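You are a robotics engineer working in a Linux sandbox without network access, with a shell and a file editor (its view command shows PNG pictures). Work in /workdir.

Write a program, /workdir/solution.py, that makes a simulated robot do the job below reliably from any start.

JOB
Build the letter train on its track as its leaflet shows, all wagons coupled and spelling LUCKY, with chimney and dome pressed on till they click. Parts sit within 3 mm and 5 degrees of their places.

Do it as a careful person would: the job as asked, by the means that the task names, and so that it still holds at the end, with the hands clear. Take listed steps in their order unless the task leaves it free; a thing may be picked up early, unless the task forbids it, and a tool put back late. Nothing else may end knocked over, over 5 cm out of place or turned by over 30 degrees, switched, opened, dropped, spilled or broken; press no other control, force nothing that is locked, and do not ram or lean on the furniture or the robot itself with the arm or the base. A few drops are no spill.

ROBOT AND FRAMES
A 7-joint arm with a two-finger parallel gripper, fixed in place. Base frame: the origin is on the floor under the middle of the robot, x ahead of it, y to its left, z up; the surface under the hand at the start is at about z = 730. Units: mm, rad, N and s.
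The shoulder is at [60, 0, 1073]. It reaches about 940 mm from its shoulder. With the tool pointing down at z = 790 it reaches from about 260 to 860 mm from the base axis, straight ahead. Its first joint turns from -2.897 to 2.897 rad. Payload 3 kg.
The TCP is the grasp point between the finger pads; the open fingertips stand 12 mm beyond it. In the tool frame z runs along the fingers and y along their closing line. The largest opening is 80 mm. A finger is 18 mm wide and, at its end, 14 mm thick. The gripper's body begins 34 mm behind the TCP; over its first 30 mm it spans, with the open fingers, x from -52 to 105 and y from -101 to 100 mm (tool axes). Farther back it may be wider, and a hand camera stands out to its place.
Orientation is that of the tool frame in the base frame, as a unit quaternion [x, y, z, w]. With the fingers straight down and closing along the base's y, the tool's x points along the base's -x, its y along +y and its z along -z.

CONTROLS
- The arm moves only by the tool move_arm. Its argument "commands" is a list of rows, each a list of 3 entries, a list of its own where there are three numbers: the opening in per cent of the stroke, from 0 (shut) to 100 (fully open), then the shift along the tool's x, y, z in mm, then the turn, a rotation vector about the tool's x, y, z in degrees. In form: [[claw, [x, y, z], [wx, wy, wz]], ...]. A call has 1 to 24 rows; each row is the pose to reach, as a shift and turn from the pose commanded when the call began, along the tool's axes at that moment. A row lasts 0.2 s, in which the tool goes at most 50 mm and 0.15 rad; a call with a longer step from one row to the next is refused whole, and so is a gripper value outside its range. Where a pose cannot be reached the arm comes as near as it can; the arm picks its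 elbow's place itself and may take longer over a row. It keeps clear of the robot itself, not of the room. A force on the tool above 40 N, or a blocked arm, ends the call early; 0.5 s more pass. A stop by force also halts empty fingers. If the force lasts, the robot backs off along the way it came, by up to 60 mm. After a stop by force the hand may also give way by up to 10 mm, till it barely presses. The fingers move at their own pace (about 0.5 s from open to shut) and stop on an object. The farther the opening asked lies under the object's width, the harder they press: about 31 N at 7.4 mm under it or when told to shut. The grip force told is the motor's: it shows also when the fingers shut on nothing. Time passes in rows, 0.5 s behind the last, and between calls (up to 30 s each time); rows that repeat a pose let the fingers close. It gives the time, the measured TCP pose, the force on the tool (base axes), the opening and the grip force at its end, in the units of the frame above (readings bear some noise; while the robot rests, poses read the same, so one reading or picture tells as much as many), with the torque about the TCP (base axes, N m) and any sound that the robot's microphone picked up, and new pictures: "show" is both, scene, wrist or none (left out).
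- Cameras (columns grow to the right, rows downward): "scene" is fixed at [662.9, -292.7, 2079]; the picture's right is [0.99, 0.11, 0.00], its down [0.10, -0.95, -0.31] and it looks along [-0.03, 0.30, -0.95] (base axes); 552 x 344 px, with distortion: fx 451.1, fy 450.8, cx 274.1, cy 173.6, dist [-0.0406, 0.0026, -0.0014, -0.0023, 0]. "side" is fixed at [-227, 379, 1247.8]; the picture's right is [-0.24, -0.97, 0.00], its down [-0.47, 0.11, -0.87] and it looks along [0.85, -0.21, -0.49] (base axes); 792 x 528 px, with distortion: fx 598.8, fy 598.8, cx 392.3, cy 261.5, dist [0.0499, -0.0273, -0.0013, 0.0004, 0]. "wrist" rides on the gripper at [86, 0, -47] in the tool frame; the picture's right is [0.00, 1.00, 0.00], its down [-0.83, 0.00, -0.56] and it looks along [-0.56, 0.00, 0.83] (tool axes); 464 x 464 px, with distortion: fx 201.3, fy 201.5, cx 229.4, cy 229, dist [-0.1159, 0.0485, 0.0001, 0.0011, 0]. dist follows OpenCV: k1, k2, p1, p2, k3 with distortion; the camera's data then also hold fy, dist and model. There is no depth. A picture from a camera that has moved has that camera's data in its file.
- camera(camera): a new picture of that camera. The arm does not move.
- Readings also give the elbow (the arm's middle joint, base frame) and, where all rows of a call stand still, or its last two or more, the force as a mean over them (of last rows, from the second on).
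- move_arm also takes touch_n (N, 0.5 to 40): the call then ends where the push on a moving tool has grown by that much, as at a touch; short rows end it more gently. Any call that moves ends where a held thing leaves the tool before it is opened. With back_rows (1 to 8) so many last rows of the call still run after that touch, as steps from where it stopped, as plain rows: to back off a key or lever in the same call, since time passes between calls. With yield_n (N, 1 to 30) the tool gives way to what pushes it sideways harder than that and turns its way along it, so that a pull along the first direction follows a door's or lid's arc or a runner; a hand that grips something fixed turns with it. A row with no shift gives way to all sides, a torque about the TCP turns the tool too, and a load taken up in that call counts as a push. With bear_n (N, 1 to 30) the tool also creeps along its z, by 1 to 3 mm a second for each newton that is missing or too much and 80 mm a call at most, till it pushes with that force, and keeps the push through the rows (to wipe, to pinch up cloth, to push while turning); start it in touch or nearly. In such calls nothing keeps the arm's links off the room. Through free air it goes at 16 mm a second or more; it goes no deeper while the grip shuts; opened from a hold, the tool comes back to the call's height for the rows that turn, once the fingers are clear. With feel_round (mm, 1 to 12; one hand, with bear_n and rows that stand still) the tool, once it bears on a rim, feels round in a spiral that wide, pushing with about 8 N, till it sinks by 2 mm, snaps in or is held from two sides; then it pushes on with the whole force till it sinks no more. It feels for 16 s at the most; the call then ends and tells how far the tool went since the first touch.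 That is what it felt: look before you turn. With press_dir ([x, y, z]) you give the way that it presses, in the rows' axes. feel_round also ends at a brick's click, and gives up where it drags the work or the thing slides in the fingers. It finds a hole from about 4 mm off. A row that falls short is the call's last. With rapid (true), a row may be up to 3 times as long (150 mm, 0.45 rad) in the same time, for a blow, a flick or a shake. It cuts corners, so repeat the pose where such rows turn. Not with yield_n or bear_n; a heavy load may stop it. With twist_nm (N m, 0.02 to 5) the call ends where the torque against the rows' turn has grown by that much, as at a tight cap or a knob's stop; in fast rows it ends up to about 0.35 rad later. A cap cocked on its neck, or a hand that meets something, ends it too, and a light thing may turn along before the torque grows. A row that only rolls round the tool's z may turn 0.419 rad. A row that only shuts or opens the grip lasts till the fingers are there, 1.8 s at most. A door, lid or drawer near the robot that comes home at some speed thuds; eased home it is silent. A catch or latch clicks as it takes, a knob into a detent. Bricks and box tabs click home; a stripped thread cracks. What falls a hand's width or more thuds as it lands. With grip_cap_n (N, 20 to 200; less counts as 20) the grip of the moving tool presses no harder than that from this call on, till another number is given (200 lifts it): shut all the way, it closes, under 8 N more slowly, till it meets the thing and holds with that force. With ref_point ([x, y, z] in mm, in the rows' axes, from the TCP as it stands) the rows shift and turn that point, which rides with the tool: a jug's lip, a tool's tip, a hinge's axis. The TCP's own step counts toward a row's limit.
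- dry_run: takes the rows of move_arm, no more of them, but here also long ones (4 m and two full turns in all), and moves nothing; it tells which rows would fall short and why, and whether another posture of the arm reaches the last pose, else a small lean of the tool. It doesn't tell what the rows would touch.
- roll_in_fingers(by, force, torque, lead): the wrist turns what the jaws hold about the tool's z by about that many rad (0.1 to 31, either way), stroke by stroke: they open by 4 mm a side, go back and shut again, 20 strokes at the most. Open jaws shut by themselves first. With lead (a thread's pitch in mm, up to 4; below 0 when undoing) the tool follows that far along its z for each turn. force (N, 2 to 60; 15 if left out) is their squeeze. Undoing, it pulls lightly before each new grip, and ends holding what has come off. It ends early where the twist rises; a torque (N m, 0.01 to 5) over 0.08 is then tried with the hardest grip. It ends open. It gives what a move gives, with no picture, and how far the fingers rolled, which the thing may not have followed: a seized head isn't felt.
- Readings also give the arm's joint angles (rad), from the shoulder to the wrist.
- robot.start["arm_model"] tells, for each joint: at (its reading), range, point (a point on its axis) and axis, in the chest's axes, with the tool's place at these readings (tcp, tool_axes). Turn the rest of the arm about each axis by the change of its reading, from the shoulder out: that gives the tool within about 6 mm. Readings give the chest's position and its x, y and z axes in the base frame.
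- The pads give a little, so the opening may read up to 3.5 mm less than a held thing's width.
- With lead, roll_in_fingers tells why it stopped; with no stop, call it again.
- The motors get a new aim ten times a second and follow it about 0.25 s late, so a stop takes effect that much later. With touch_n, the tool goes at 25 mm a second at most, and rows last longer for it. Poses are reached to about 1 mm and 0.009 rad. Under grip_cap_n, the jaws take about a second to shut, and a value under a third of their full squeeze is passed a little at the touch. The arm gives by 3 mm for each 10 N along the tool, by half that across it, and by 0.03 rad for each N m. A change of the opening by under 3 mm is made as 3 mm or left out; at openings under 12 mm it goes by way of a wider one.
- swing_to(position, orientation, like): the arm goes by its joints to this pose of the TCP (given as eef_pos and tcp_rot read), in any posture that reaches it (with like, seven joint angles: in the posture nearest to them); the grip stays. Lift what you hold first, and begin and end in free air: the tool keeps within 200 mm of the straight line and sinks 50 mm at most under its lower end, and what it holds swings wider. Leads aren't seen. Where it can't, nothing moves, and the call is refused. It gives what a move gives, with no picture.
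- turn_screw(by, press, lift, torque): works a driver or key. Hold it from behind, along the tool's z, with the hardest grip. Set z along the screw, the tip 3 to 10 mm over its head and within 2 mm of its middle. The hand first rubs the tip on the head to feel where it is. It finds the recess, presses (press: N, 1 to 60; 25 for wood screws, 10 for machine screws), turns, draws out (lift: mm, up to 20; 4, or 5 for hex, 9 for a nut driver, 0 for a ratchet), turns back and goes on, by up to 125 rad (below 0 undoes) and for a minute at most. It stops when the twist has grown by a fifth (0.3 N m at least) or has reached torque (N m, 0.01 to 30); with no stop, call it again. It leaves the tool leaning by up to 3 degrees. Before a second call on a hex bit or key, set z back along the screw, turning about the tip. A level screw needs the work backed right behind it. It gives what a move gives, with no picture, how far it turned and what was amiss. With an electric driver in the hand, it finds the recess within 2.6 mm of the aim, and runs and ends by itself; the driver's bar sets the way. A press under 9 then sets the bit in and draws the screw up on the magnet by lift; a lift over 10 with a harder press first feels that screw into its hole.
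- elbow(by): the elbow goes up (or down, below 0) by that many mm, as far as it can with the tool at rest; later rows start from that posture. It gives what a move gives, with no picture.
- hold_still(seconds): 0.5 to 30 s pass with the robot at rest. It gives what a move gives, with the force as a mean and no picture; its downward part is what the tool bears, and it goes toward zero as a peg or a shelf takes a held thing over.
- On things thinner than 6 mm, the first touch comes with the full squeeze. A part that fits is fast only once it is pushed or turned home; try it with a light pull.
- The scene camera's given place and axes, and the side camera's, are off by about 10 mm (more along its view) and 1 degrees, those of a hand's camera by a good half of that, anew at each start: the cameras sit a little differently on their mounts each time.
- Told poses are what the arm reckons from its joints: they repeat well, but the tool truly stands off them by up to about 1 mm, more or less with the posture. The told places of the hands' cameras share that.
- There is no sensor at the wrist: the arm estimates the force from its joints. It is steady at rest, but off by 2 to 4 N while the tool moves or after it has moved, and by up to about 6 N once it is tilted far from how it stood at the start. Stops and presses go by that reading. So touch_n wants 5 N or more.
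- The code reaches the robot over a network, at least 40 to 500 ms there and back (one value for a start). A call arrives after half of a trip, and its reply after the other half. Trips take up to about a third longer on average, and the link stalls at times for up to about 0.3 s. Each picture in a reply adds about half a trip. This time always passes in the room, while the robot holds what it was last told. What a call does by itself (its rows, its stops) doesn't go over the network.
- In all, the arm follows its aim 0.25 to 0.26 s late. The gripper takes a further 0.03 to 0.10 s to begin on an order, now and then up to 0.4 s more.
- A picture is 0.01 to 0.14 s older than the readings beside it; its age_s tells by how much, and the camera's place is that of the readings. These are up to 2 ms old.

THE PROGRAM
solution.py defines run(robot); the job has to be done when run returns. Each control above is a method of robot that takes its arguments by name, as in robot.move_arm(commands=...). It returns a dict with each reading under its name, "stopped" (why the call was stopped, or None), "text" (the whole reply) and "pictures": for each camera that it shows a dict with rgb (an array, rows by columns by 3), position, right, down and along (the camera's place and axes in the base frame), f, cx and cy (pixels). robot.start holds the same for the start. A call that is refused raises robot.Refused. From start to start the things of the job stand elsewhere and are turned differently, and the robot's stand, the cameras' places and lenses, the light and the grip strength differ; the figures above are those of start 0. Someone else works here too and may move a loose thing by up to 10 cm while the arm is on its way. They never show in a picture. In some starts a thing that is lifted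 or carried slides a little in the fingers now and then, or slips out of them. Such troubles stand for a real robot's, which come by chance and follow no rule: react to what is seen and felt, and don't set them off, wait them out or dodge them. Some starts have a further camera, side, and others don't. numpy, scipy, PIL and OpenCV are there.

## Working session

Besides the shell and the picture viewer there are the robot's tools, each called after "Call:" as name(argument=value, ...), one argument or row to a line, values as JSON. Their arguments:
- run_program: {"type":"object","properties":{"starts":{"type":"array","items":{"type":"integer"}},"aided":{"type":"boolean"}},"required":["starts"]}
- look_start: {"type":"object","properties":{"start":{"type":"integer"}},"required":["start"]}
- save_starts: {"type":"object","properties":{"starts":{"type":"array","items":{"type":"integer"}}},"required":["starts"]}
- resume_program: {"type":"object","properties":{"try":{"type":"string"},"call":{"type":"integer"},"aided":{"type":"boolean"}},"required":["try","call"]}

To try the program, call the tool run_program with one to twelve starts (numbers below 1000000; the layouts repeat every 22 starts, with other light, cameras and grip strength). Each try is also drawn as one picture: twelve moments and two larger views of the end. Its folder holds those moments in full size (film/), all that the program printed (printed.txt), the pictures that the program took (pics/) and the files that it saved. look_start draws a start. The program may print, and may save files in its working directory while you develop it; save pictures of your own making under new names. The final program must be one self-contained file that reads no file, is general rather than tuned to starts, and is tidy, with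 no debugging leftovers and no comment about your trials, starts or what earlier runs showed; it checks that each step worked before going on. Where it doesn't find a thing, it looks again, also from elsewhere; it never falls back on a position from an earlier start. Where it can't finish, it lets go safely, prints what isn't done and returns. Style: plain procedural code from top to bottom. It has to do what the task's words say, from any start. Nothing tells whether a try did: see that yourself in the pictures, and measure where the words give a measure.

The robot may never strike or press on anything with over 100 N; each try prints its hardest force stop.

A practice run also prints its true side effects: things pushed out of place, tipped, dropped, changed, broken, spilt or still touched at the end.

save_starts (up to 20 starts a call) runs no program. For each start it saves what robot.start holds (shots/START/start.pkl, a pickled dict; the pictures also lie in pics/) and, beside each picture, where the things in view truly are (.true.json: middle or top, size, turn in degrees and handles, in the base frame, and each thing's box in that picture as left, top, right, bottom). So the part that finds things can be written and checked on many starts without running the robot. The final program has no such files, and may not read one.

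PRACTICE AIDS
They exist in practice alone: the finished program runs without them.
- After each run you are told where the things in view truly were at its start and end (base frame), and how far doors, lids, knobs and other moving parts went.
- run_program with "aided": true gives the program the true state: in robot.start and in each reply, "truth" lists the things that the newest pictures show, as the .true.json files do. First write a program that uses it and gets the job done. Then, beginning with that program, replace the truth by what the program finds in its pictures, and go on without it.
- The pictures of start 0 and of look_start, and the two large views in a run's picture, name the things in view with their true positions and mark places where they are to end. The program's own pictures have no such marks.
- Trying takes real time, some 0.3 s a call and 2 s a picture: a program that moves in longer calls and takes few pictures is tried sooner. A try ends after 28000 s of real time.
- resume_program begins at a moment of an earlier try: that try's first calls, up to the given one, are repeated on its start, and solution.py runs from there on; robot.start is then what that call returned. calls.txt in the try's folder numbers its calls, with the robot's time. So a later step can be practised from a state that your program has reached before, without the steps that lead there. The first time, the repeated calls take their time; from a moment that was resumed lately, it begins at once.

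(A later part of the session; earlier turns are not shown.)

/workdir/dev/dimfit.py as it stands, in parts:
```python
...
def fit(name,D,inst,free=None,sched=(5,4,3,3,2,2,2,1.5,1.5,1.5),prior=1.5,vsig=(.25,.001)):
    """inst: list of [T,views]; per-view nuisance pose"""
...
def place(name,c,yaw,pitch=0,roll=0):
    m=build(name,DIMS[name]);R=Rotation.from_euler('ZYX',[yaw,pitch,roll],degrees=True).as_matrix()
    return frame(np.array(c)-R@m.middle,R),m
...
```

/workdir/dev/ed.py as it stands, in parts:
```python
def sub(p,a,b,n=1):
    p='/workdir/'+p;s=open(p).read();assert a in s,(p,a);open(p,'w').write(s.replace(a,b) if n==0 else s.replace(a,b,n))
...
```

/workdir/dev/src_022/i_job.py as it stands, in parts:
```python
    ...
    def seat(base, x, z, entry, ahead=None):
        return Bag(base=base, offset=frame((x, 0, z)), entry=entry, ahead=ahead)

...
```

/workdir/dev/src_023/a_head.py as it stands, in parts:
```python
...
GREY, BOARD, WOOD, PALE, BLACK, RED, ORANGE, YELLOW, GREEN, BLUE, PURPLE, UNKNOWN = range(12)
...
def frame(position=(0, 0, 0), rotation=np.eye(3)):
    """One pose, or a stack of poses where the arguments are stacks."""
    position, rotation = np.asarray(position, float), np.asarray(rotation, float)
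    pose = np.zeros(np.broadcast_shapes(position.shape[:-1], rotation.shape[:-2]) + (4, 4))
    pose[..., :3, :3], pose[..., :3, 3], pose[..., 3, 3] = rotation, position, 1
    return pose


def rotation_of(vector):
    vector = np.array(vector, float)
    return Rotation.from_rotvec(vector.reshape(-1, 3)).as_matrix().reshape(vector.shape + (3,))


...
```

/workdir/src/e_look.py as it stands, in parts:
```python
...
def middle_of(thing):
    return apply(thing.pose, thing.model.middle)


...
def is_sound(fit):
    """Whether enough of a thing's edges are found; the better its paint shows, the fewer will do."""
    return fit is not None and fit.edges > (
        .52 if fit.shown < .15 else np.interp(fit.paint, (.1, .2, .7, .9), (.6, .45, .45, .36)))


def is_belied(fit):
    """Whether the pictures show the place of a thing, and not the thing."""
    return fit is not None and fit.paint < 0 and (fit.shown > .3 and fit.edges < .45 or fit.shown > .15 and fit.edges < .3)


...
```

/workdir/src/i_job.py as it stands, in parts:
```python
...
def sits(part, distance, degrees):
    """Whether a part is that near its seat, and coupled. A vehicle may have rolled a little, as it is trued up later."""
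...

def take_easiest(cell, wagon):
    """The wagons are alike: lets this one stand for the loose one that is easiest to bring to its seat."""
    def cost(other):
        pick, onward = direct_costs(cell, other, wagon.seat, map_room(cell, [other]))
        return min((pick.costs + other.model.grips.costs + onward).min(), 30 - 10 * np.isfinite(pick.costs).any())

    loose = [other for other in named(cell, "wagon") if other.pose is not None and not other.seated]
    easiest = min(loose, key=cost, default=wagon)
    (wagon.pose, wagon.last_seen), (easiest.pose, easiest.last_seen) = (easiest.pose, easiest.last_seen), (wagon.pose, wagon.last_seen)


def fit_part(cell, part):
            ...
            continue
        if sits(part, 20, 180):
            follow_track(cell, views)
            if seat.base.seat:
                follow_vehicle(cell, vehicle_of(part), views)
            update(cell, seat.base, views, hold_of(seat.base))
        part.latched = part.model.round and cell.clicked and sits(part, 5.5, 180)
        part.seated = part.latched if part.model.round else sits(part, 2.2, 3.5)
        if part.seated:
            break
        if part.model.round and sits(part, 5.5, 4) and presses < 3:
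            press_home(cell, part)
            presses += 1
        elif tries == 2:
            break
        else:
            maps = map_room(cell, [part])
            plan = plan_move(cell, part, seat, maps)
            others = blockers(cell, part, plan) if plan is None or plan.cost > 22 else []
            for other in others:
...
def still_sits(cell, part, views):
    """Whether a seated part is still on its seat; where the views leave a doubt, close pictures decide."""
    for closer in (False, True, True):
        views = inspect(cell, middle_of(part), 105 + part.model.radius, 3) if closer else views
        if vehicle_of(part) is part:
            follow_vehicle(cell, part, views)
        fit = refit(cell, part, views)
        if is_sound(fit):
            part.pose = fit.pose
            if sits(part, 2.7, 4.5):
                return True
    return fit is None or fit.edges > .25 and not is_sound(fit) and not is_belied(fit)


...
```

```bash
cd /workdir; cat src/e_look.py
```

```text
# ---------------------------------------------------------------- looking

STATIONS = np.array([(-440, -150), (-235, -150), (-30, -150), (175, -150), (380, -150), (540, -120), (400, 20),
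                     (130, 0), (-130, 0), (-400, 20), (-600, -150)])


def take_view(cell):
    view = make_view(cell.robot.camera(camera="wrist")["pictures"]["wrist"])
    view.width = cell.width
    return prepare(cell, view)


def inspect(cell, target, distance, count, earlier=()):
    """Pictures of a point from about that distance, from sides that differ as much as the arm allows."""
    open_wide(cell)
    bearing, rise, offset, scale = grid(np.arange(0, 360, 15), (35, 50, 65, 80), (6, 22, 38), (1, 1.4)).T
    lean = 90 - rise - offset
    rotations = turn(Z, bearing) @ turn(Y, 180 - lean)
    sights = rotations @ np.stack([-np.sin(np.radians(offset)), 0 * offset, np.cos(np.radians(offset))], 1)[..., None]
    sights = sights[..., 0]
    eyes = target - sights * distance * scale[:, None]
    poses = frame(eyes - rotations @ cell.lens[:3, 3], rotations)
    joints, strain = solve_joints(cell.arm, poses)
    heights = map_heights(cell, 10)
    way = target + np.linspace(.3, .7, 20)[:, None, None] * (eyes - target)
    hidden = (way[..., 2] < heights[map_cells(way)] - 12).any(0)
    cost = strain + np.abs(lean) / 50 + np.abs(rise - 52) / 50 + 2 * (scale - 1) + 2 * hidden
    cost[headroom(heights, poses, carried_points(cell)) < 14] = np.inf
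    used, views = [unit(target - view.told[:3, 3]) for view in earlier], []
    for _ in range(count + 3):
        if len(views) == count or not np.isfinite(cost).any():
            break
        alike = np.max([np.maximum(sights @ sight, .45) for sight in used], 0) if used else 0
        best = np.argmin(cost + 6 * alike + .25 * length(joints - cell.joints))
        cost[best] = np.inf
        if travel(cell, poses[best], joints[best]):
            views.append(take_view(cell))
            used.append(sights[best])
    return views


def parts_of(cell):
    return [thing for thing in cell.things if not thing.model.flat]


def middle_of(thing):
    return apply(thing.pose, thing.model.middle)


def riders_of(cell, base):
    """All that sits on a thing, each after what it sits on."""
    direct = [part for part in parts_of(cell) if part.seated and part.seat.base is base]
    return direct + [rider for part in direct for rider in riders_of(cell, part)]


def home_of(thing):
    """Where a thing belongs, counted from the track as it lies."""
    return home_of(thing.seat.base) @ thing.seat.offset if thing.seat else thing.pose


def vehicle_of(part):
    return vehicle_of(part.seat.base) if part.seat.base.seat else part


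def is_sound(fit):
    """Whether enough of a thing's edges are found; the better its paint shows, the fewer will do."""
    return fit is not None and fit.edges > (
        .52 if fit.shown < .15 else np.interp(fit.paint, (.1, .2, .7, .9), (.6, .45, .45, .36)))


def is_belied(fit):
    """Whether the pictures show the place of a thing, and not the thing."""
    return fit is not None and fit.paint < 0 and (fit.shown > .3 and fit.edges < .45 or fit.shown > .15 and fit.edges < .3)


def refit(cell, thing, views, firm=None, reaches=(5, 4, 3, 2, 2)):
    """A fit of a thing about where it is thought to be; None if the views don't show that place."""
    model, others = thing.model, placed(cell, thing)
    views = facing(views, model, thing.pose, 6)
    if views:
        pose = refine(model, thing.pose, views, others, firm, reaches)
        return judge(model, pose, views, others, gather_evidence(views, model, others, middle_of(thing)))


def update(cell, thing, views, firm=None):
    """Corrects a thing's pose from the views; False if they don't bear it out."""
    fit = refit(cell, thing, views, firm)
    if is_sound(fit):
        thing.pose = fit.pose
    return is_sound(fit)


def hold_of(thing):
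    """How firmly a thing that others sit on is held to its known pose."""
    return stiffness((.3, 1, .4), (.1, .05, .15)) if thing.model.flat else stiffness((1.5, 1.5, .4), (.5, .5, 1.5))


def shift_track(cell, track, pose):
    """Takes the track to lie in that pose, with all that stands on it."""
    change = pose @ inverse(track.pose)
    for thing in [track] + riders_of(cell, track):
        thing.pose = change @ thing.pose


def follow_track(cell, views):
    """Finds the track again if it has been shoved a little to one side."""
    track = named(cell, "track")[0]
    fit = refit(cell, track, views, hold_of(track))
    if fit and fit.edges < .65:
        shoved = refit(cell, track, views, stiffness((.5, 5, .3), (.06, .06, 2)), (14, 10, 8, 6, 4, 3, 2, 2))
        if shoved.edges > max(fit.edges + .15, .6):
            shift_track(cell, track, shoved.pose)


def follow_vehicle(cell, vehicle, views):
    """Finds how far a vehicle has rolled along the track, by its own edges and those of all that it carries.

    They are taken to sit as last seen, or exactly as they should if the pictures agree better with that.
    """
    parts, along = [vehicle] + riders_of(cell, vehicle), vehicle.seat.base.pose[:3, 0]
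    nearby = [facing(views, part.model, part.pose, 4) for part in parts]

    def roll(way):
        poses, by = way
        for part, pose in zip(parts, poses):
            part.pose = shifted(pose, by * along)
        return sum(edge_support(part.model, part.pose, near, placed(cell, part))[0] for part, near in zip(parts, nearby)) - abs(by)

    roll(max(product(([part.pose for part in parts], list(map(home_of, parts))), np.arange(-6, 6.1, .6)), key=roll))


def examine(cell, part, expected=False):
    """Takes close pictures of a part and finds anew how it lies. Gives the views, or None if the part is lost."""
    model, others, place = part.model, placed(cell, part), middle_of(part)
    views = inspect(cell, place, 105 + model.radius, 3)
    fits = [refit(cell, part, views)]
    if not (expected and is_sound(fits[0]) and fits[0].edges > .6):
        fits.append(search_near(model, place, views, others, gather_evidence(views, model, others, place)))
    fit = max(filter(None, fits), key=lambda fit: fit.merit, default=None)
    if not is_sound(fit):
        return lose(part)
    part.pose = fit.pose
    return views


def find_bench(cell):
    """The track's rough place, as a frame that has the robot on its -y side. None if no picture shows it."""
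    span = np.arange(-900, 901, 40)
    guesses = level_poses(frame(Z * TABLE), span, span, np.arange(0, 360, 12))
    guesses = guesses[np.abs(length(guesses[:, :2, 3]) - 600) < 330]
    pictures = list(cell.robot.start["pictures"].values())
    for bearing in (40, -10, -60, 90, None):
        views = [make_view(picture) for picture in pictures]
        for view in views:
            view.hidden = np.zeros(view.image.shape[:2], bool)
            label_pixels(view, find_white([view]))
        pose, share = find_flat(cell.models["track"], views, guesses, [])
        if share > .13:
            return pose @ frame(rotation=turn(Z, 180 * (apply(inverse(pose), cell.arm.shoulder)[1] > 0)))
        if bearing is not None:
            lookout = frame(rotation=turn(Z, bearing)) @ frame((430, 0, 1150), turn(Y, 180) @ turn(Z, 180))
            travel(cell, lookout, solve_joints(cell.arm, lookout[None])[0][0])
            pictures = [cell.robot.camera(camera=name)["pictures"][name] for name in ("scene", "wrist")]


def tour(cell, stations):
    """Pictures of these (x, y) of the bench."""
    return [view for x, y in stations for view in inspect(cell, apply(cell.bench, (x, y, 25)), 260, 3)]


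def find_furniture(cell, views):
    """Finds the track, the two boards and the leaflet. False if one of them doesn't show."""
    def find(name, xs, ys, headings=np.arange(-18, 19, 6)):
        thing = named(cell, name)[0]
        model, others = thing.model, placed(cell, thing)
        pose, share = find_flat(model, views, level_poses(cell.bench, xs, ys, headings), others)
        thing.pose = refine(model, pose, facing(views, model, pose, 8), others, LEVEL, (8, 6, 4, 3))
        shares.append(share)
        return apply(inverse(cell.bench), thing.pose[:3, 3])[0]

    shares, xs, ys = [], np.arange(-600, 401, 25), np.arange(-300, -80, 25)
    find("track", np.arange(-140, 141, 20), np.arange(-120, 121, 20), (-12, 0, 12, 168, 180, 192))
    one = find("engine board", xs, ys)
    between = (one + find("engine board", xs[np.abs(xs - one) > 340], ys)) / 2
    find("engine board", between - np.arange(150, 301, 25), ys)
    find("letter board", between + np.arange(150, 301, 25), ys)
    find("leaflet", np.arange(-300, 301, 25), np.arange(20, 260, 20))
    return min(shares[:-1]) > .08 and shares[-1] > .02


def take_stock(cell, views):
    """Drops the poses that the views speak against, and searches them for every part that is missing."""
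    for part in parts_of(cell):
        if part.pose is not None and part is not cell.held and is_belied(refit(cell, part, views)):
            lose(part)
    for part in parts_of(cell):
        if part.pose is None:
            fit = search(cell, part, views)
            if fit and fit.edges > .2 and fit.merit > 0:
                part.pose, part.doubtful = fit.pose, fit.edges < .55 or fit.paint < .3
    for part in parts_of(cell):
        if part.pose is not None and part.doubtful:
            part.doubtful = False
            examine(cell, part)


def survey(cell):
    """Finds all things, and learns how the hand camera sits. False if the track can't be found."""
    cell.bench = find_bench(cell)
    if cell.bench is None:
        return False
    things = cell.things
    cell.things = [Bag(model=cell.models["leaflet"], pose=cell.bench @ frame((x, 60, 0))) for x in (-200, 200)]
    cell.things += [Bag(model=join_slab(), pose=cell.bench @ frame((x, y, 0))) for x, y in grid((-400, 0, 400), [-150])]
    views = tour(cell, STATIONS[:5])
    cell.things = things
    cell.white, cell.mount = find_white(views), mount_from_pads(cell, views)
    if not find_furniture(cell, [prepare(cell, view) for view in views]):
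        return False
    refine_mount(cell, views, (5, 4, 3, 3, 2, 2))
    take_stock(cell, [prepare(cell, view) for view in views])
    return True


def join_slab():
    return Bag(skin=Bag(points=grid(np.arange(-200, 200, 8), np.arange(-220, 220, 8), [80])), paint=None)


def look_for(cell, part):
    """Looks for a lost part: around where it was last seen, then all over the bench and beyond. True if found."""
    stations = list(STATIONS)
    if part.last_seen is not None:
        last = apply(inverse(cell.bench), part.last_seen)[:2]
        stations = [last] + sorted(stations, key=lambda station: length(station - last))
    for station in stations:
        take_stock(cell, tour(cell, [station]))
        if part.pose is not None:
            return True
    return False


def named(cell, name):
    return [thing for thing in cell.things if thing.name == name]
```

```bash
cd /workdir; python - <<'E'
import sys; sys.path.insert(0,'dev')
from ed import *
sub('src/g_work.py','''        if is_sound(fit):
            guide.pose = fit.pose
        elif is_belied(fit) and guide.model.paint != BOARD:
            return False
''','''        if is_sound(fit) and not (guide is place.base and guide.seat and fit.shown < .15):
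            guide.pose = fit.pose
        elif not is_sound(fit) and is_belied(fit) and guide.model.paint != BOARD:
            return False
''')
sub('src/g_work.py','''        if is_sound(fit) and not (guide is place.base and guide.seat and fit.shown < .15):
            guide.pose = fit.pose
        elif not is_sound(fit) and is_belied(fit) and guide.model.paint != BOARD:
            return False
''','''        if not is_sound(fit):
            if is_belied(fit) and guide.model.paint != BOARD:
                return False
        elif fit.shown > .15 or guide is not place.base or not guide.seat:
            guide.pose = fit.pose
''')
sub('src/i_job.py','''def take_easiest''','''def set_upright(part):
    """A part that sits stands as upright as its base, whatever lean the pictures give it."""
    middle, swing = middle_of(part), rotation_of(np.cross(part.pose[:3, 2], part.seat.base.pose[:3, 2]))
    part.pose = frame(middle - swing @ middle, swing) @ part.pose


def take_easiest''')
sub('src/i_job.py','''        if part.seated:
            break
        if part.model.round and sits''','''        if part.seated:
            set_upright(part)
            break
        if part.model.round and sits''')
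sub('src/i_job.py','''            if sits(part, 2.7, 4.5):
                return True
''','''            if sits(part, 2.7, 4.5) or part.model.tenon and closer and sits(part, 4, 6):
                set_upright(part)
                return True
''')
sub('src/i_job.py','''    """Whether a seated part is still on its seat; where the views leave a doubt, close pictures decide."""''',
'''    """Whether a seated part is still on its seat; where the views leave a doubt, close pictures decide.

    A tenon has next to no play, so a part that is seen nearly on its slot is in it.
    """''')
E
sed -n '/^def rotation_of/,/^def /p' src/a_head.py; ./build.sh dev/z_dev.py; python -c "import solution"; cat dev/z_dev.py | sed -n 1,40p | cut -c1-200
```

```text
def rotation_of(vector):
    vector = np.array(vector, float)
    return Rotation.from_rotvec(vector.reshape(-1, 3)).as_matrix().reshape(vector.shape + (3,))


def vector_of(rotation):


# ================================================================ development logging
import time as _time, pickle as _pickle, traceback as _tb
_LOG = open('log.txt', 'w', buffering=1); _D = Bag(depth=0, pics=0, calls=0, cell=None, shots=[], t0=_time.time())
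np.set_printoptions(suppress=True, linewidth=200, precision=2)
def _log(*a): print('  ' * _D.depth + ' '.join(str(x) for x in a), file=_LOG)
def _fit(f): return 'None' if f is None else f'm{f.merit:.0f} p{f.paint:.2f} s{f.shown:.2f} e{f.edges:.2f}'
def _d(a, b):
    u = untwist(inverse(a) @ b); return f'{u[:3].round(2)} {np.degrees(u[3:]).round(1)}'
class _Robot:
    def __init__(s, r): s.r = r; s.start = r.start; s.Refused = r.Refused
    def __getattr__(s, name):
        def call(**k):
            _D.calls += 1; r = getattr(s.r, name)(**k)
            if name == 'camera': _D.pics += 1; return r
            extra = [l for l in r['text'].split('\n') if l and not l.startswith(('t:','eef_pos','tcp_rot','contact_force','ft_torque','width','finger_force','joint','elbow','chest','mean force','stopp
            f = np.array(r['contact_force'])
            if r['stopped'] or extra or 'touch_n' in k or name != 'move_arm' or length(f) > 6:
                _log(f"#{_D.calls} t{r['t']:.0f} {name} z{r['eef_pos'][2]} F{f} w{r['width']}", (r['stopped'] or '')[:60], ' | '.join(extra)[:200])
            return r
        return call
def _save(cell):
    _pickle.dump(dict(things=[(t.name, t.pose) for t in cell.things], mount=cell.mount, white=cell.white, bench=cell.bench, lens=cell.lens), open('cell.pkl', 'wb'))
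def _wrap(name, before=None, after=None, indent=True):
    f = globals()[name]
    def g(*a, **k):
        memo = before(*a, **k) if before else None
        _D.depth += indent
        try: r = f(*a, **k)
        finally: _D.depth -= indent
        if after: after(r, memo, *a, **k)
        return r
    globals()[name] = g
def _shot(r, m, cell):
    _D.shots.append(dict(n=_D.pics, call=_D.calls, told=r.told, width=r.width, mount=cell.mount, tool=cell.tool, held=cell.held and cell.held.name,
        things=[(getattr(t, 'name', None), t.pose) for t in cell.things]))
_wrap('take_view', None, _shot, 0)
_wrap('refit', lambda c, t, *a: t.pose, lambda r, m, c, t, v, *a: None if _D.quiet else _log('refit', t.name, f'pic{_D.pics}x{len(v)}', _fit(r), '' if r is None else _d(m, r.pose)), 0)
_D.quiet = False
```

Call:
run_program(
  starts=[253,275,297,319,250,255,258,260,262,263],
)

```text
start 253: the program ran to its end; ended at 2007 s after 946 calls; force stops 0; side effects: none; picture: runs/029_start253/film.png
truly, at the start (base frame, mm): display track middle [726.0, 428.0, 753.0], turned -42.0 degrees; engine chassis middle [432.0, 444.0, 761.0], turned 125.0 degrees; engine boiler middle [425.0, 562.0, 765.0], turned -45.0 degrees; engine cab middle [497.0, 490.0, 768.0], turned -45.0 degrees; cab roof middle [579.0, 318.0, 742.0], turned 78.0 degrees; train wagon middle [630.0, 243.0, 761.0], turned 72.0 degrees; red letter middle [799.0, 184.0, 768.0], turned -45.0 degrees; train wagon middle [657.0, 146.0, 761.0], turned -143.0 degrees; orange letter middle [857.0, -74.0, 761.0], turned -130.0 degrees; train wagon middle [734.0, 119.0, 761.0], turned 45.0 degrees; yellow letter middle [849.0, 134.0, 768.0], turned -45.0 degrees; train wagon middle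 [948.0, 121.0, 751.0], turned -117.0 degrees; green letter middle [700.0, 283.0, 768.0], turned -45.0 degrees; train wagon middle [757.0, 18.0, 753.0], turned 148.0 degrees; purple letter middle [750.0, 233.0, 768.0], turned -45.0 degrees; engine chimney middle [358.0, 389.0, 739.0], turned -129.0 degrees
truly, at the end (base frame, mm): display track middle [721.0, 425.0, 753.0], turned -43.0 degrees; engine chassis middle [594.0, 545.0, 762.0], turned -43.0 degrees; engine boiler middle [574.0, 565.0, 794.0], turned -43.0 degrees; engine cab middle [612.0, 528.0, 797.0], turned -43.0 degrees; cab roof middle [612.0, 529.0, 830.0], turned -43.0 degrees; train wagon middle [712.0, 433.0, 762.0], turned -43.0 degrees; red letter middle [660.0, 483.0, 797.0], turned -43.0 degrees; train wagon middle [766.0, 383.0, 762.0], turned -43.0 degrees; orange letter middle [713.0, 433.0, 797.0], turned -43.0 degrees; train wagon middle [659.0, 483.0, 762.0], turned -43.0 degrees; yellow letter middle [767.0, 383.0, 797.0], turned -43.0 degrees; train wagon middle [874.0, 282.0, 762.0], turned -44.0 degrees; green letter middle [822.0, 331.0, 797.0], turned -43.0 degrees; train wagon middle [821.0, 332.0, 762.0], turned -43.0 degrees; purple letter middle [875.0, 281.0, 797.0], turned 137.0 degrees; engine chimney middle [562.0, 576.0, 829.0], turned 21.0 degrees
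The train is built.

start 275: the program ran to its end; ended at 1817 s after 927 calls; force stops 0; side effects: none; picture: runs/029_start275/film.png
truly, at the start (base frame, mm): display track middle [726.0, 428.0, 753.0], turned -42.0 degrees; engine chassis middle [432.0, 444.0, 761.0], turned 125.0 degrees; engine boiler middle [425.0, 562.0, 765.0], turned -45.0 degrees; engine cab middle [497.0, 490.0, 768.0], turned -45.0 degrees; cab roof middle [579.0, 318.0, 742.0], turned 78.0 degrees; train wagon middle [630.0, 243.0, 761.0], turned 72.0 degrees; red letter middle [799.0, 184.0, 768.0], turned -45.0 degrees; train wagon middle [657.0, 146.0, 761.0], turned -143.0 degrees; orange letter middle [857.0, -74.0, 761.0], turned -130.0 degrees; train wagon middle [734.0, 119.0, 761.0], turned 45.0 degrees; yellow letter middle [849.0, 134.0, 768.0], turned -45.0 degrees; train wagon middle [948.0, 121.0, 751.0], turned -117.0 degrees; green letter middle [700.0, 283.0, 768.0], turned -45.0 degrees; train wagon middle [757.0, 18.0, 753.0], turned 148.0 degrees; purple letter middle [750.0, 233.0, 768.0], turned -45.0 degrees; engine chimney middle [358.0, 389.0, 739.0], turned -129.0 degrees
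truly, at the end (base frame, mm): display track middle [722.0, 426.0, 753.0], turned -43.0 degrees; engine chassis middle [596.0, 546.0, 762.0], turned -44.0 degrees; engine boiler middle [576.0, 566.0, 794.0], turned -43.0 degrees; engine cab middle [614.0, 530.0, 797.0], turned -44.0 degrees; cab roof middle [614.0, 530.0, 830.0], turned -44.0 degrees; train wagon middle [714.0, 434.0, 762.0], turned -43.0 degrees; red letter middle [661.0, 485.0, 797.0], turned -43.0 degrees; train wagon middle [660.0, 485.0, 762.0], turned -43.0 degrees; orange letter middle [715.0, 432.0, 797.0], turned -43.0 degrees; train wagon middle [767.0, 383.0, 762.0], turned -44.0 degrees; yellow letter middle [768.0, 383.0, 797.0], turned -44.0 degrees; train wagon middle [874.0, 282.0, 762.0], turned -44.0 degrees; green letter middle [822.0, 331.0, 797.0], turned -43.0 degrees; train wagon middle [821.0, 332.0, 762.0], turned -43.0 degrees; purple letter middle [875.0, 281.0, 797.0], turned 137.0 degrees; engine chimney middle [564.0, 577.0, 829.0], turned 44.0 degrees
The train is built.

start 297: the program ran to its end; ended at 2132 s after 959 calls; force stops 0; side effects: none; picture: runs/029_start297/film.png
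truly, at the start (base frame, mm): display track middle [726.0, 428.0, 753.0], turned -42.0 degrees; engine chassis middle [432.0, 444.0, 761.0], turned 125.0 degrees; engine boiler middle [425.0, 562.0, 765.0], turned -45.0 degrees; engine cab middle [497.0, 490.0, 768.0], turned -45.0 degrees; cab roof middle [579.0, 318.0, 742.0], turned 78.0 degrees; train wagon middle [630.0, 243.0, 761.0], turned 72.0 degrees; red letter middle [799.0, 184.0, 768.0], turned -45.0 degrees; train wagon middle [657.0, 147.0, 761.0], turned -143.0 degrees; orange letter middle [857.0, -73.0, 761.0], turned -130.0 degrees; train wagon middle [734.0, 119.0, 761.0], turned 45.0 degrees; yellow letter middle [849.0, 135.0, 768.0], turned -45.0 degrees; train wagon middle [948.0, 121.0, 751.0], turned -117.0 degrees; green letter middle [700.0, 283.0, 768.0], turned -45.0 degrees; train wagon middle [757.0, 18.0, 753.0], turned 148.0 degrees; purple letter middle [749.0, 233.0, 768.0], turned -45.0 degrees; engine chimney middle [357.0, 389.0, 739.0], turned -129.0 degrees
truly, at the end (base frame, mm): display track middle [722.0, 428.0, 753.0], turned -43.0 degrees; engine chassis middle [595.0, 547.0, 762.0], turned -43.0 degrees; engine boiler middle [574.0, 566.0, 794.0], turned -43.0 degrees; engine cab middle [612.0, 530.0, 797.0], turned -43.0 degrees; cab roof middle [612.0, 531.0, 830.0], turned 137.0 degrees; train wagon middle [768.0, 386.0, 762.0], turned -43.0 degrees; red letter middle [660.0, 486.0, 797.0], turned -42.0 degrees; train wagon middle [713.0, 437.0, 762.0], turned -43.0 degrees; orange letter middle [714.0, 436.0, 797.0], turned -43.0 degrees; train wagon middle [659.0, 486.0, 762.0], turned -42.0 degrees; yellow letter middle [769.0, 386.0, 797.0], turned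 -43.0 degrees; train wagon middle [876.0, 285.0, 762.0], turned -44.0 degrees; green letter middle [824.0, 334.0, 797.0], turned -43.0 degrees; train wagon middle [823.0, 335.0, 762.0], turned -43.0 degrees; purple letter middle [877.0, 284.0, 797.0], turned 136.0 degrees; engine chimney middle [562.0, 578.0, 829.0], turned 20.0 degrees
The train is built.

start 319: the program ran to its end; ended at 1749 s after 837 calls; force stops 0; side effects: none; picture: runs/029_start319/film.png
truly, at the start (base frame, mm): display track middle [726.0, 428.0, 753.0], turned -42.0 degrees; engine chassis middle [432.0, 444.0, 761.0], turned 125.0 degrees; engine boiler middle [425.0, 562.0, 765.0], turned -45.0 degrees; engine cab middle [497.0, 490.0, 768.0], turned -45.0 degrees; cab roof middle [579.0, 318.0, 742.0], turned 78.0 degrees; train wagon middle [630.0, 243.0, 761.0], turned 72.0 degrees; red letter middle [799.0, 184.0, 768.0], turned -45.0 degrees; train wagon middle [657.0, 146.0, 761.0], turned -143.0 degrees; orange letter middle [857.0, -74.0, 761.0], turned -130.0 degrees; train wagon middle [734.0, 119.0, 761.0], turned 45.0 degrees; yellow letter middle [849.0, 134.0, 768.0], turned -45.0 degrees; train wagon middle [948.0, 121.0, 751.0], turned -117.0 degrees; green letter middle [700.0, 283.0, 768.0], turned -45.0 degrees; train wagon middle [757.0, 18.0, 753.0], turned 148.0 degrees; purple letter middle [750.0, 233.0, 768.0], turned -45.0 degrees; engine chimney middle [358.0, 389.0, 739.0], turned -129.0 degrees
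truly, at the end (base frame, mm): display track middle [720.0, 426.0, 753.0], turned -44.0 degrees; engine chassis middle [595.0, 547.0, 762.0], turned -44.0 degrees; engine boiler middle [575.0, 567.0, 794.0], turned -44.0 degrees; engine cab middle [613.0, 531.0, 797.0], turned -44.0 degrees; cab roof middle [613.0, 531.0, 830.0], turned -44.0 degrees; train wagon middle [712.0, 435.0, 762.0], turned -44.0 degrees; red letter middle [660.0, 485.0, 797.0], turned -44.0 degrees; train wagon middle [766.0, 383.0, 762.0], turned -43.0 degrees; orange letter middle [713.0, 434.0, 797.0], turned -44.0 degrees; train wagon middle [659.0, 485.0, 762.0], turned -44.0 degrees; yellow letter middle [767.0, 383.0, 797.0], turned -43.0 degrees; train wagon middle [873.0, 281.0, 762.0], turned -44.0 degrees; green letter middle [821.0, 330.0, 797.0], turned -44.0 degrees; train wagon middle [820.0, 332.0, 762.0], turned -44.0 degrees; purple letter middle [874.0, 280.0, 797.0], turned 136.0 degrees; engine chimney middle [563.0, 578.0, 829.0], turned -28.0 degrees
The train is built.

start 250: the program ran to its end; ended at 14750 s after 6494 calls; force stops 3, the hardest at 66 N; side effects: none; picture: runs/029_start250/film.png
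truly, at the start (base frame, mm): display track middle [427.0, 741.0, 753.0], turned -176.0 degrees; engine chassis middle [-28.0, 474.0, 761.0], turned -96.0 degrees; engine boiler middle [-71.0, 588.0, 765.0], turned -4.0 degrees; engine cab middle [30.0, 580.0, 768.0], turned -4.0 degrees; cab roof middle [120.0, 574.0, 749.0], turned -4.0 degrees; train wagon middle [272.0, 469.0, 752.0], turned -88.0 degrees; red letter middle [464.0, 563.0, 768.0], turned 1.0 degrees; train wagon middle [391.0, 471.0, 761.0], turned 91.0 degrees; orange letter middle [696.0, 439.0, 761.0], turned -151.0 degrees; train wagon middle [472.0, 495.0, 761.0], turned 79.0 degrees; yellow letter middle [534.0, 564.0, 768.0], turned 1.0 degrees; train wagon middle [566.0, 465.0, 761.0], turned 25.0 degrees; green letter middle [371.0, 639.0, 761.0], turned 12.0 degrees; train wagon middle [701.0, 522.0, 744.0], turned 132.0 degrees; purple letter middle [394.0, 562.0, 768.0], turned 1.0 degrees; engine chimney middle [136.0, 458.0, 756.0], turned 120.0 degrees
truly, at the end (base frame, mm): display track middle [189.0, 757.0, 753.0], turned 176.0 degrees; engine chassis middle [366.0, 746.0, 762.0], turned 176.0 degrees; engine boiler middle [394.0, 744.0, 794.0], turned 176.0 degrees; engine cab middle [353.0, 494.0, 778.0], turned 177.0 degrees; cab roof middle [170.0, 825.0, 740.0], turned -91.0 degrees; train wagon middle [132.0, 760.0, 762.0], turned 177.0 degrees; red letter middle [473.0, 569.0, 768.0], turned 0.0 degrees; train wagon middle [205.0, 756.0, 762.0], turned 177.0 degrees; orange letter middle [695.0, 482.0, 738.0], turned -165.0 degrees; train wagon middle [278.0, 752.0, 762.0], turned 176.0 degrees; yellow letter middle [543.0, 570.0, 768.0], turned 0.0 degrees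; train wagon middle [58.0, 765.0, 762.0], turned 176.0 degrees; green letter middle [371.0, 639.0, 761.0], turned 12.0 degrees; train wagon middle [-15.0, 770.0, 762.0], turned 176.0 degrees; purple letter middle [403.0, 575.0, 770.0], turned 1.0 degrees; engine chimney middle [158.0, 494.0, 756.0], turned 166.0 degrees
Not done: the track is not back in its place.
Not done: cab, L, boiler, K, Y, C, dome, U, roof, chimney

start 255: the program ran to its end; ended at 1917 s after 929 calls; force stops 0; side effects: none; picture: runs/029_start255/film.png
truly, at the start (base frame, mm): display track middle [744.0, 358.0, 753.0], turned -43.0 degrees; engine chassis middle [383.0, 369.0, 761.0], turned 43.0 degrees; engine boiler middle [425.0, 485.0, 765.0], turned -42.0 degrees; engine cab middle [501.0, 417.0, 768.0], turned -42.0 degrees; cab roof middle [568.0, 358.0, 749.0], turned -42.0 degrees; train wagon middle [584.0, 159.0, 761.0], turned -9.0 degrees; red letter middle [799.0, 113.0, 768.0], turned -45.0 degrees; train wagon middle [681.0, 102.0, 761.0], turned 45.0 degrees; orange letter middle [898.0, 14.0, 768.0], turned -45.0 degrees; train wagon middle [734.0, 49.0, 761.0], turned 45.0 degrees; yellow letter middle [949.0, 93.0, 761.0], turned -77.0 degrees; train wagon middle [798.0, -93.0, 752.0], turned 136.0 degrees; green letter middle [700.0, 212.0, 768.0], turned -45.0 degrees; train wagon middle [932.0, -73.0, 744.0], turned 26.0 degrees; purple letter middle [762.0, 254.0, 749.0], turned -43.0 degrees; engine chimney middle [456.0, 543.0, 744.0], turned 89.0 degrees
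truly, at the end (base frame, mm): display track middle [740.0, 358.0, 753.0], turned -44.0 degrees; engine chassis middle [615.0, 478.0, 762.0], turned -44.0 degrees; engine boiler middle [594.0, 498.0, 794.0], turned -44.0 degrees; engine cab middle [632.0, 461.0, 797.0], turned -44.0 degrees; cab roof middle [632.0, 461.0, 830.0], turned -44.0 degrees; train wagon middle [784.0, 315.0, 762.0], turned -43.0 degrees; red letter middle [680.0, 416.0, 797.0], turned -43.0 degrees; train wagon middle [679.0, 417.0, 762.0], turned -43.0 degrees; orange letter middle [733.0, 365.0, 797.0], turned -45.0 degrees; train wagon middle [732.0, 366.0, 762.0], turned -45.0 degrees; yellow letter middle [969.0, 158.0, 738.0], turned -134.0 degrees; train wagon middle [838.0, 265.0, 762.0], turned -43.0 degrees; green letter middle [700.0, 212.0, 768.0], turned -45.0 degrees; train wagon middle [890.0, 214.0, 762.0], turned -44.0 degrees; purple letter middle [459.0, 300.0, 755.0], turned -42.0 degrees; engine chimney middle [583.0, 509.0, 829.0], turned 122.0 degrees
Not done: K, Y, C

start 258: the program ran to its end; ended at 1643 s after 780 calls; force stops 0; side effects: none; picture: runs/029_start258/film.png
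truly, at the start (base frame, mm): display track middle [628.0, 575.0, 753.0], turned -42.0 degrees; engine chassis middle [272.0, 494.0, 752.0], turned -38.0 degrees; engine boiler middle [359.0, 623.0, 765.0], turned -45.0 degrees; engine cab middle [431.0, 552.0, 768.0], turned -45.0 degrees; cab roof middle [539.0, 430.0, 744.0], turned 148.0 degrees; train wagon middle [534.0, 299.0, 761.0], turned -157.0 degrees; red letter middle [802.0, 326.0, 738.0], turned -39.0 degrees; train wagon middle [611.0, 243.0, 761.0], turned 45.0 degrees; orange letter middle [867.0, 89.0, 761.0], turned -89.0 degrees; train wagon middle [664.0, 190.0, 761.0], turned 45.0 degrees; yellow letter middle [895.0, 202.0, 761.0], turned -56.0 degrees; train wagon middle [717.0, 137.0, 761.0], turned 45.0 degrees; green letter middle [629.0, 354.0, 768.0], turned -45.0 degrees; train wagon middle [742.0, 19.0, 752.0], turned -99.0 degrees; purple letter middle [679.0, 304.0, 768.0], turned -45.0 degrees; engine chimney middle [435.0, 429.0, 756.0], turned 81.0 degrees
truly, at the end (base frame, mm): display track middle [601.0, 545.0, 753.0], turned -42.0 degrees; engine chassis middle [473.0, 662.0, 762.0], turned -43.0 degrees; engine boiler middle [452.0, 681.0, 794.0], turned -43.0 degrees; engine cab middle [491.0, 645.0, 797.0], turned -42.0 degrees; cab roof middle [491.0, 645.0, 830.0], turned -42.0 degrees; train wagon middle [648.0, 502.0, 762.0], turned -43.0 degrees; red letter middle [540.0, 601.0, 797.0], turned -42.0 degrees; train wagon middle [593.0, 553.0, 762.0], turned -42.0 degrees; orange letter middle [594.0, 551.0, 797.0], turned -42.0 degrees; train wagon middle [539.0, 602.0, 762.0], turned -43.0 degrees; yellow letter middle [649.0, 502.0, 797.0], turned -43.0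 degrees; train wagon middle [703.0, 453.0, 762.0], turned -42.0 degrees; green letter middle [704.0, 452.0, 797.0], turned -42.0 degrees; train wagon middle [757.0, 402.0, 762.0], turned -43.0 degrees; purple letter middle [758.0, 401.0, 797.0], turned 138.0 degrees; engine chimney middle [440.0, 692.0, 829.0], turned -154.0 degrees
The train is built.

start 260: the program ran to its end; ended at 1643 s after 818 calls; force stops 0; side effects: none; picture: runs/029_start260/film.png
truly, at the start (base frame, mm): display track middle [651.0, 443.0, 753.0], turned -46.0 degrees; engine chassis middle [301.0, 429.0, 761.0], turned 66.0 degrees; engine boiler middle [302.0, 670.0, 746.0], turned -158.0 degrees; engine cab middle [431.0, 481.0, 768.0], turned -45.0 degrees; cab roof middle [580.0, 373.0, 740.0], turned 32.0 degrees; train wagon middle [555.0, 252.0, 761.0], turned -90.0 degrees; red letter middle [803.0, 210.0, 753.0], turned -37.0 degrees; train wagon middle [595.0, 161.0, 761.0], turned -141.0 degrees; orange letter middle [940.0, 101.0, 761.0], turned -50.0 degrees; train wagon middle [664.0, 119.0, 761.0], turned 45.0 degrees; yellow letter middle [879.0, 140.0, 761.0], turned -88.0 degrees; train wagon middle [717.0, 66.0, 761.0], turned 45.0 degrees; green letter middle [629.0, 283.0, 768.0], turned -45.0 degrees; train wagon middle [811.0, -17.0, 753.0], turned -84.0 degrees; purple letter middle [679.0, 233.0, 768.0], turned -45.0 degrees; engine chimney middle [314.0, 549.0, 756.0], turned 130.0 degrees
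truly, at the end (base frame, mm): display track middle [651.0, 443.0, 753.0], turned -46.0 degrees; engine chassis middle [530.0, 569.0, 762.0], turned -46.0 degrees; engine boiler middle [510.0, 589.0, 794.0], turned -45.0 degrees; engine cab middle [547.0, 551.0, 797.0], turned 135.0 degrees; cab roof middle [547.0, 551.0, 830.0], turned 135.0 degrees; train wagon middle [746.0, 345.0, 762.0], turned -46.0 degrees; red letter middle [593.0, 504.0, 797.0], turned -47.0 degrees; train wagon middle [592.0, 505.0, 762.0], turned -46.0 degrees; orange letter middle [644.0, 451.0, 797.0], turned -46.0 degrees; train wagon middle [643.0, 452.0, 762.0], turned -46.0 degrees; yellow letter middle [696.0, 398.0, 797.0], turned -46.0 degrees; train wagon middle [695.0, 399.0, 762.0], turned -46.0 degrees; green letter middle [747.0, 344.0, 797.0], turned -46.0 degrees; train wagon middle [798.0, 292.0, 762.0], turned -46.0 degrees; purple letter middle [799.0, 291.0, 797.0], turned 134.0 degrees; engine chimney middle [499.0, 601.0, 829.0], turned 133.0 degrees
The train is built.

start 262: the program ran to its end; ended at 1625 s after 815 calls; force stops 0; side effects: none; picture: runs/029_start262/film.png
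truly, at the start (base frame, mm): display track middle [624.0, 337.0, 753.0], turned -46.0 degrees; engine chassis middle [126.0, 405.0, 752.0], turned 140.0 degrees; engine boiler middle [268.0, 482.0, 765.0], turned -42.0 degrees; engine cab middle [344.0, 414.0, 768.0], turned -42.0 degrees; cab roof middle [457.0, 247.0, 740.0], turned 54.0 degrees; train wagon middle [436.0, 116.0, 752.0], turned 155.0 degrees; red letter middle [658.0, 113.0, 768.0], turned -45.0 degrees; train wagon middle [540.0, 102.0, 761.0], turned 45.0 degrees; orange letter middle [711.0, -116.0, 761.0], turned 44.0 degrees; train wagon middle [596.0, 21.0, 761.0], turned -105.0 degrees; yellow letter middle [707.0, 64.0, 768.0], turned -45.0 degrees; train wagon middle [830.0, 58.0, 744.0], turned -92.0 degrees; green letter middle [559.0, 212.0, 768.0], turned -45.0 degrees; train wagon middle [680.0, -53.0, 761.0], turned -161.0 degrees; purple letter middle [650.0, 223.0, 750.0], turned 135.0 degrees; engine chimney middle [293.0, 379.0, 756.0], turned 25.0 degrees
truly, at the end (base frame, mm): display track middle [624.0, 337.0, 753.0], turned -46.0 degrees; engine chassis middle [503.0, 463.0, 762.0], turned -47.0 degrees; engine boiler middle [484.0, 483.0, 794.0], turned -47.0 degrees; engine cab middle [520.0, 445.0, 797.0], turned 134.0 degrees; cab roof middle [520.0, 445.0, 830.0], turned -46.0 degrees; train wagon middle [719.0, 238.0, 762.0], turned -46.0 degrees; red letter middle [566.0, 397.0, 797.0], turned -46.0 degrees; train wagon middle [615.0, 345.0, 762.0], turned -46.0 degrees; orange letter middle [617.0, 344.0, 797.0], turned -46.0 degrees; train wagon middle [565.0, 398.0, 762.0], turned -46.0 degrees; yellow letter middle [668.0, 291.0, 797.0], turned -46.0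 degrees; train wagon middle [770.0, 185.0, 762.0], turned -46.0 degrees; green letter middle [720.0, 237.0, 797.0], turned -47.0 degrees; train wagon middle [667.0, 292.0, 762.0], turned -46.0 degrees; purple letter middle [771.0, 184.0, 797.0], turned 133.0 degrees; engine chimney middle [473.0, 495.0, 829.0], turned -153.0 degrees
The train is built.

start 263: the program ran to its end; ended at 1614 s after 830 calls; force stops 0; side effects: none; picture: runs/029_start263/film.png
truly, at the start (base frame, mm): display track middle [589.0, 460.0, 753.0], turned -49.0 degrees; engine chassis middle [181.0, 480.0, 755.0], turned -95.0 degrees; engine boiler middle [326.0, 526.0, 765.0], turned -47.0 degrees; engine cab middle [396.0, 452.0, 768.0], turned -47.0 degrees; cab roof middle [481.0, 262.0, 740.0], turned 121.0 degrees; train wagon middle [517.0, 200.0, 761.0], turned 52.0 degrees; red letter middle [693.0, 148.0, 768.0], turned -45.0 degrees; train wagon middle [575.0, 137.0, 761.0], turned 45.0 degrees; orange letter middle [825.0, 144.0, 761.0], turned 4.0 degrees; train wagon middle [599.0, 33.0, 753.0], turned -32.0 degrees; yellow letter middle [742.0, 99.0, 768.0], turned -45.0 degrees; train wagon middle [718.0, -88.0, 753.0], turned -133.0 degrees; green letter middle [655.0, 291.0, 750.0], turned 125.0 degrees; train wagon middle [885.0, 71.0, 744.0], turned 135.0 degrees; purple letter middle [643.0, 198.0, 768.0], turned -45.0 degrees; engine chimney middle [282.0, 422.0, 756.0], turned -169.0 degrees
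truly, at the end (base frame, mm): display track middle [589.0, 460.0, 753.0], turned -49.0 degrees; engine chassis middle [475.0, 591.0, 762.0], turned -49.0 degrees; engine boiler middle [456.0, 612.0, 794.0], turned -49.0 degrees; engine cab middle [490.0, 573.0, 797.0], turned -49.0 degrees; cab roof middle [490.0, 573.0, 830.0], turned 131.0 degrees; train wagon middle [583.0, 468.0, 762.0], turned -49.0 degrees; red letter middle [535.0, 523.0, 797.0], turned -49.0 degrees; train wagon middle [534.0, 524.0, 762.0], turned -49.0 degrees; orange letter middle [584.0, 467.0, 797.0], turned -49.0 degrees; train wagon middle [680.0, 357.0, 762.0], turned -48.0 degrees; yellow letter middle [633.0, 411.0, 797.0], turned -49.0 degrees; train wagon middle [632.0, 412.0, 762.0], turned -49.0 degrees; green letter middle [681.0, 356.0, 797.0], turned -48.0 degrees; train wagon middle [729.0, 302.0, 762.0], turned -49.0 degrees; purple letter middle [730.0, 301.0, 797.0], turned 131.0 degrees; engine chimney middle [445.0, 624.0, 829.0], turned -177.0 degrees
The train is built.
```

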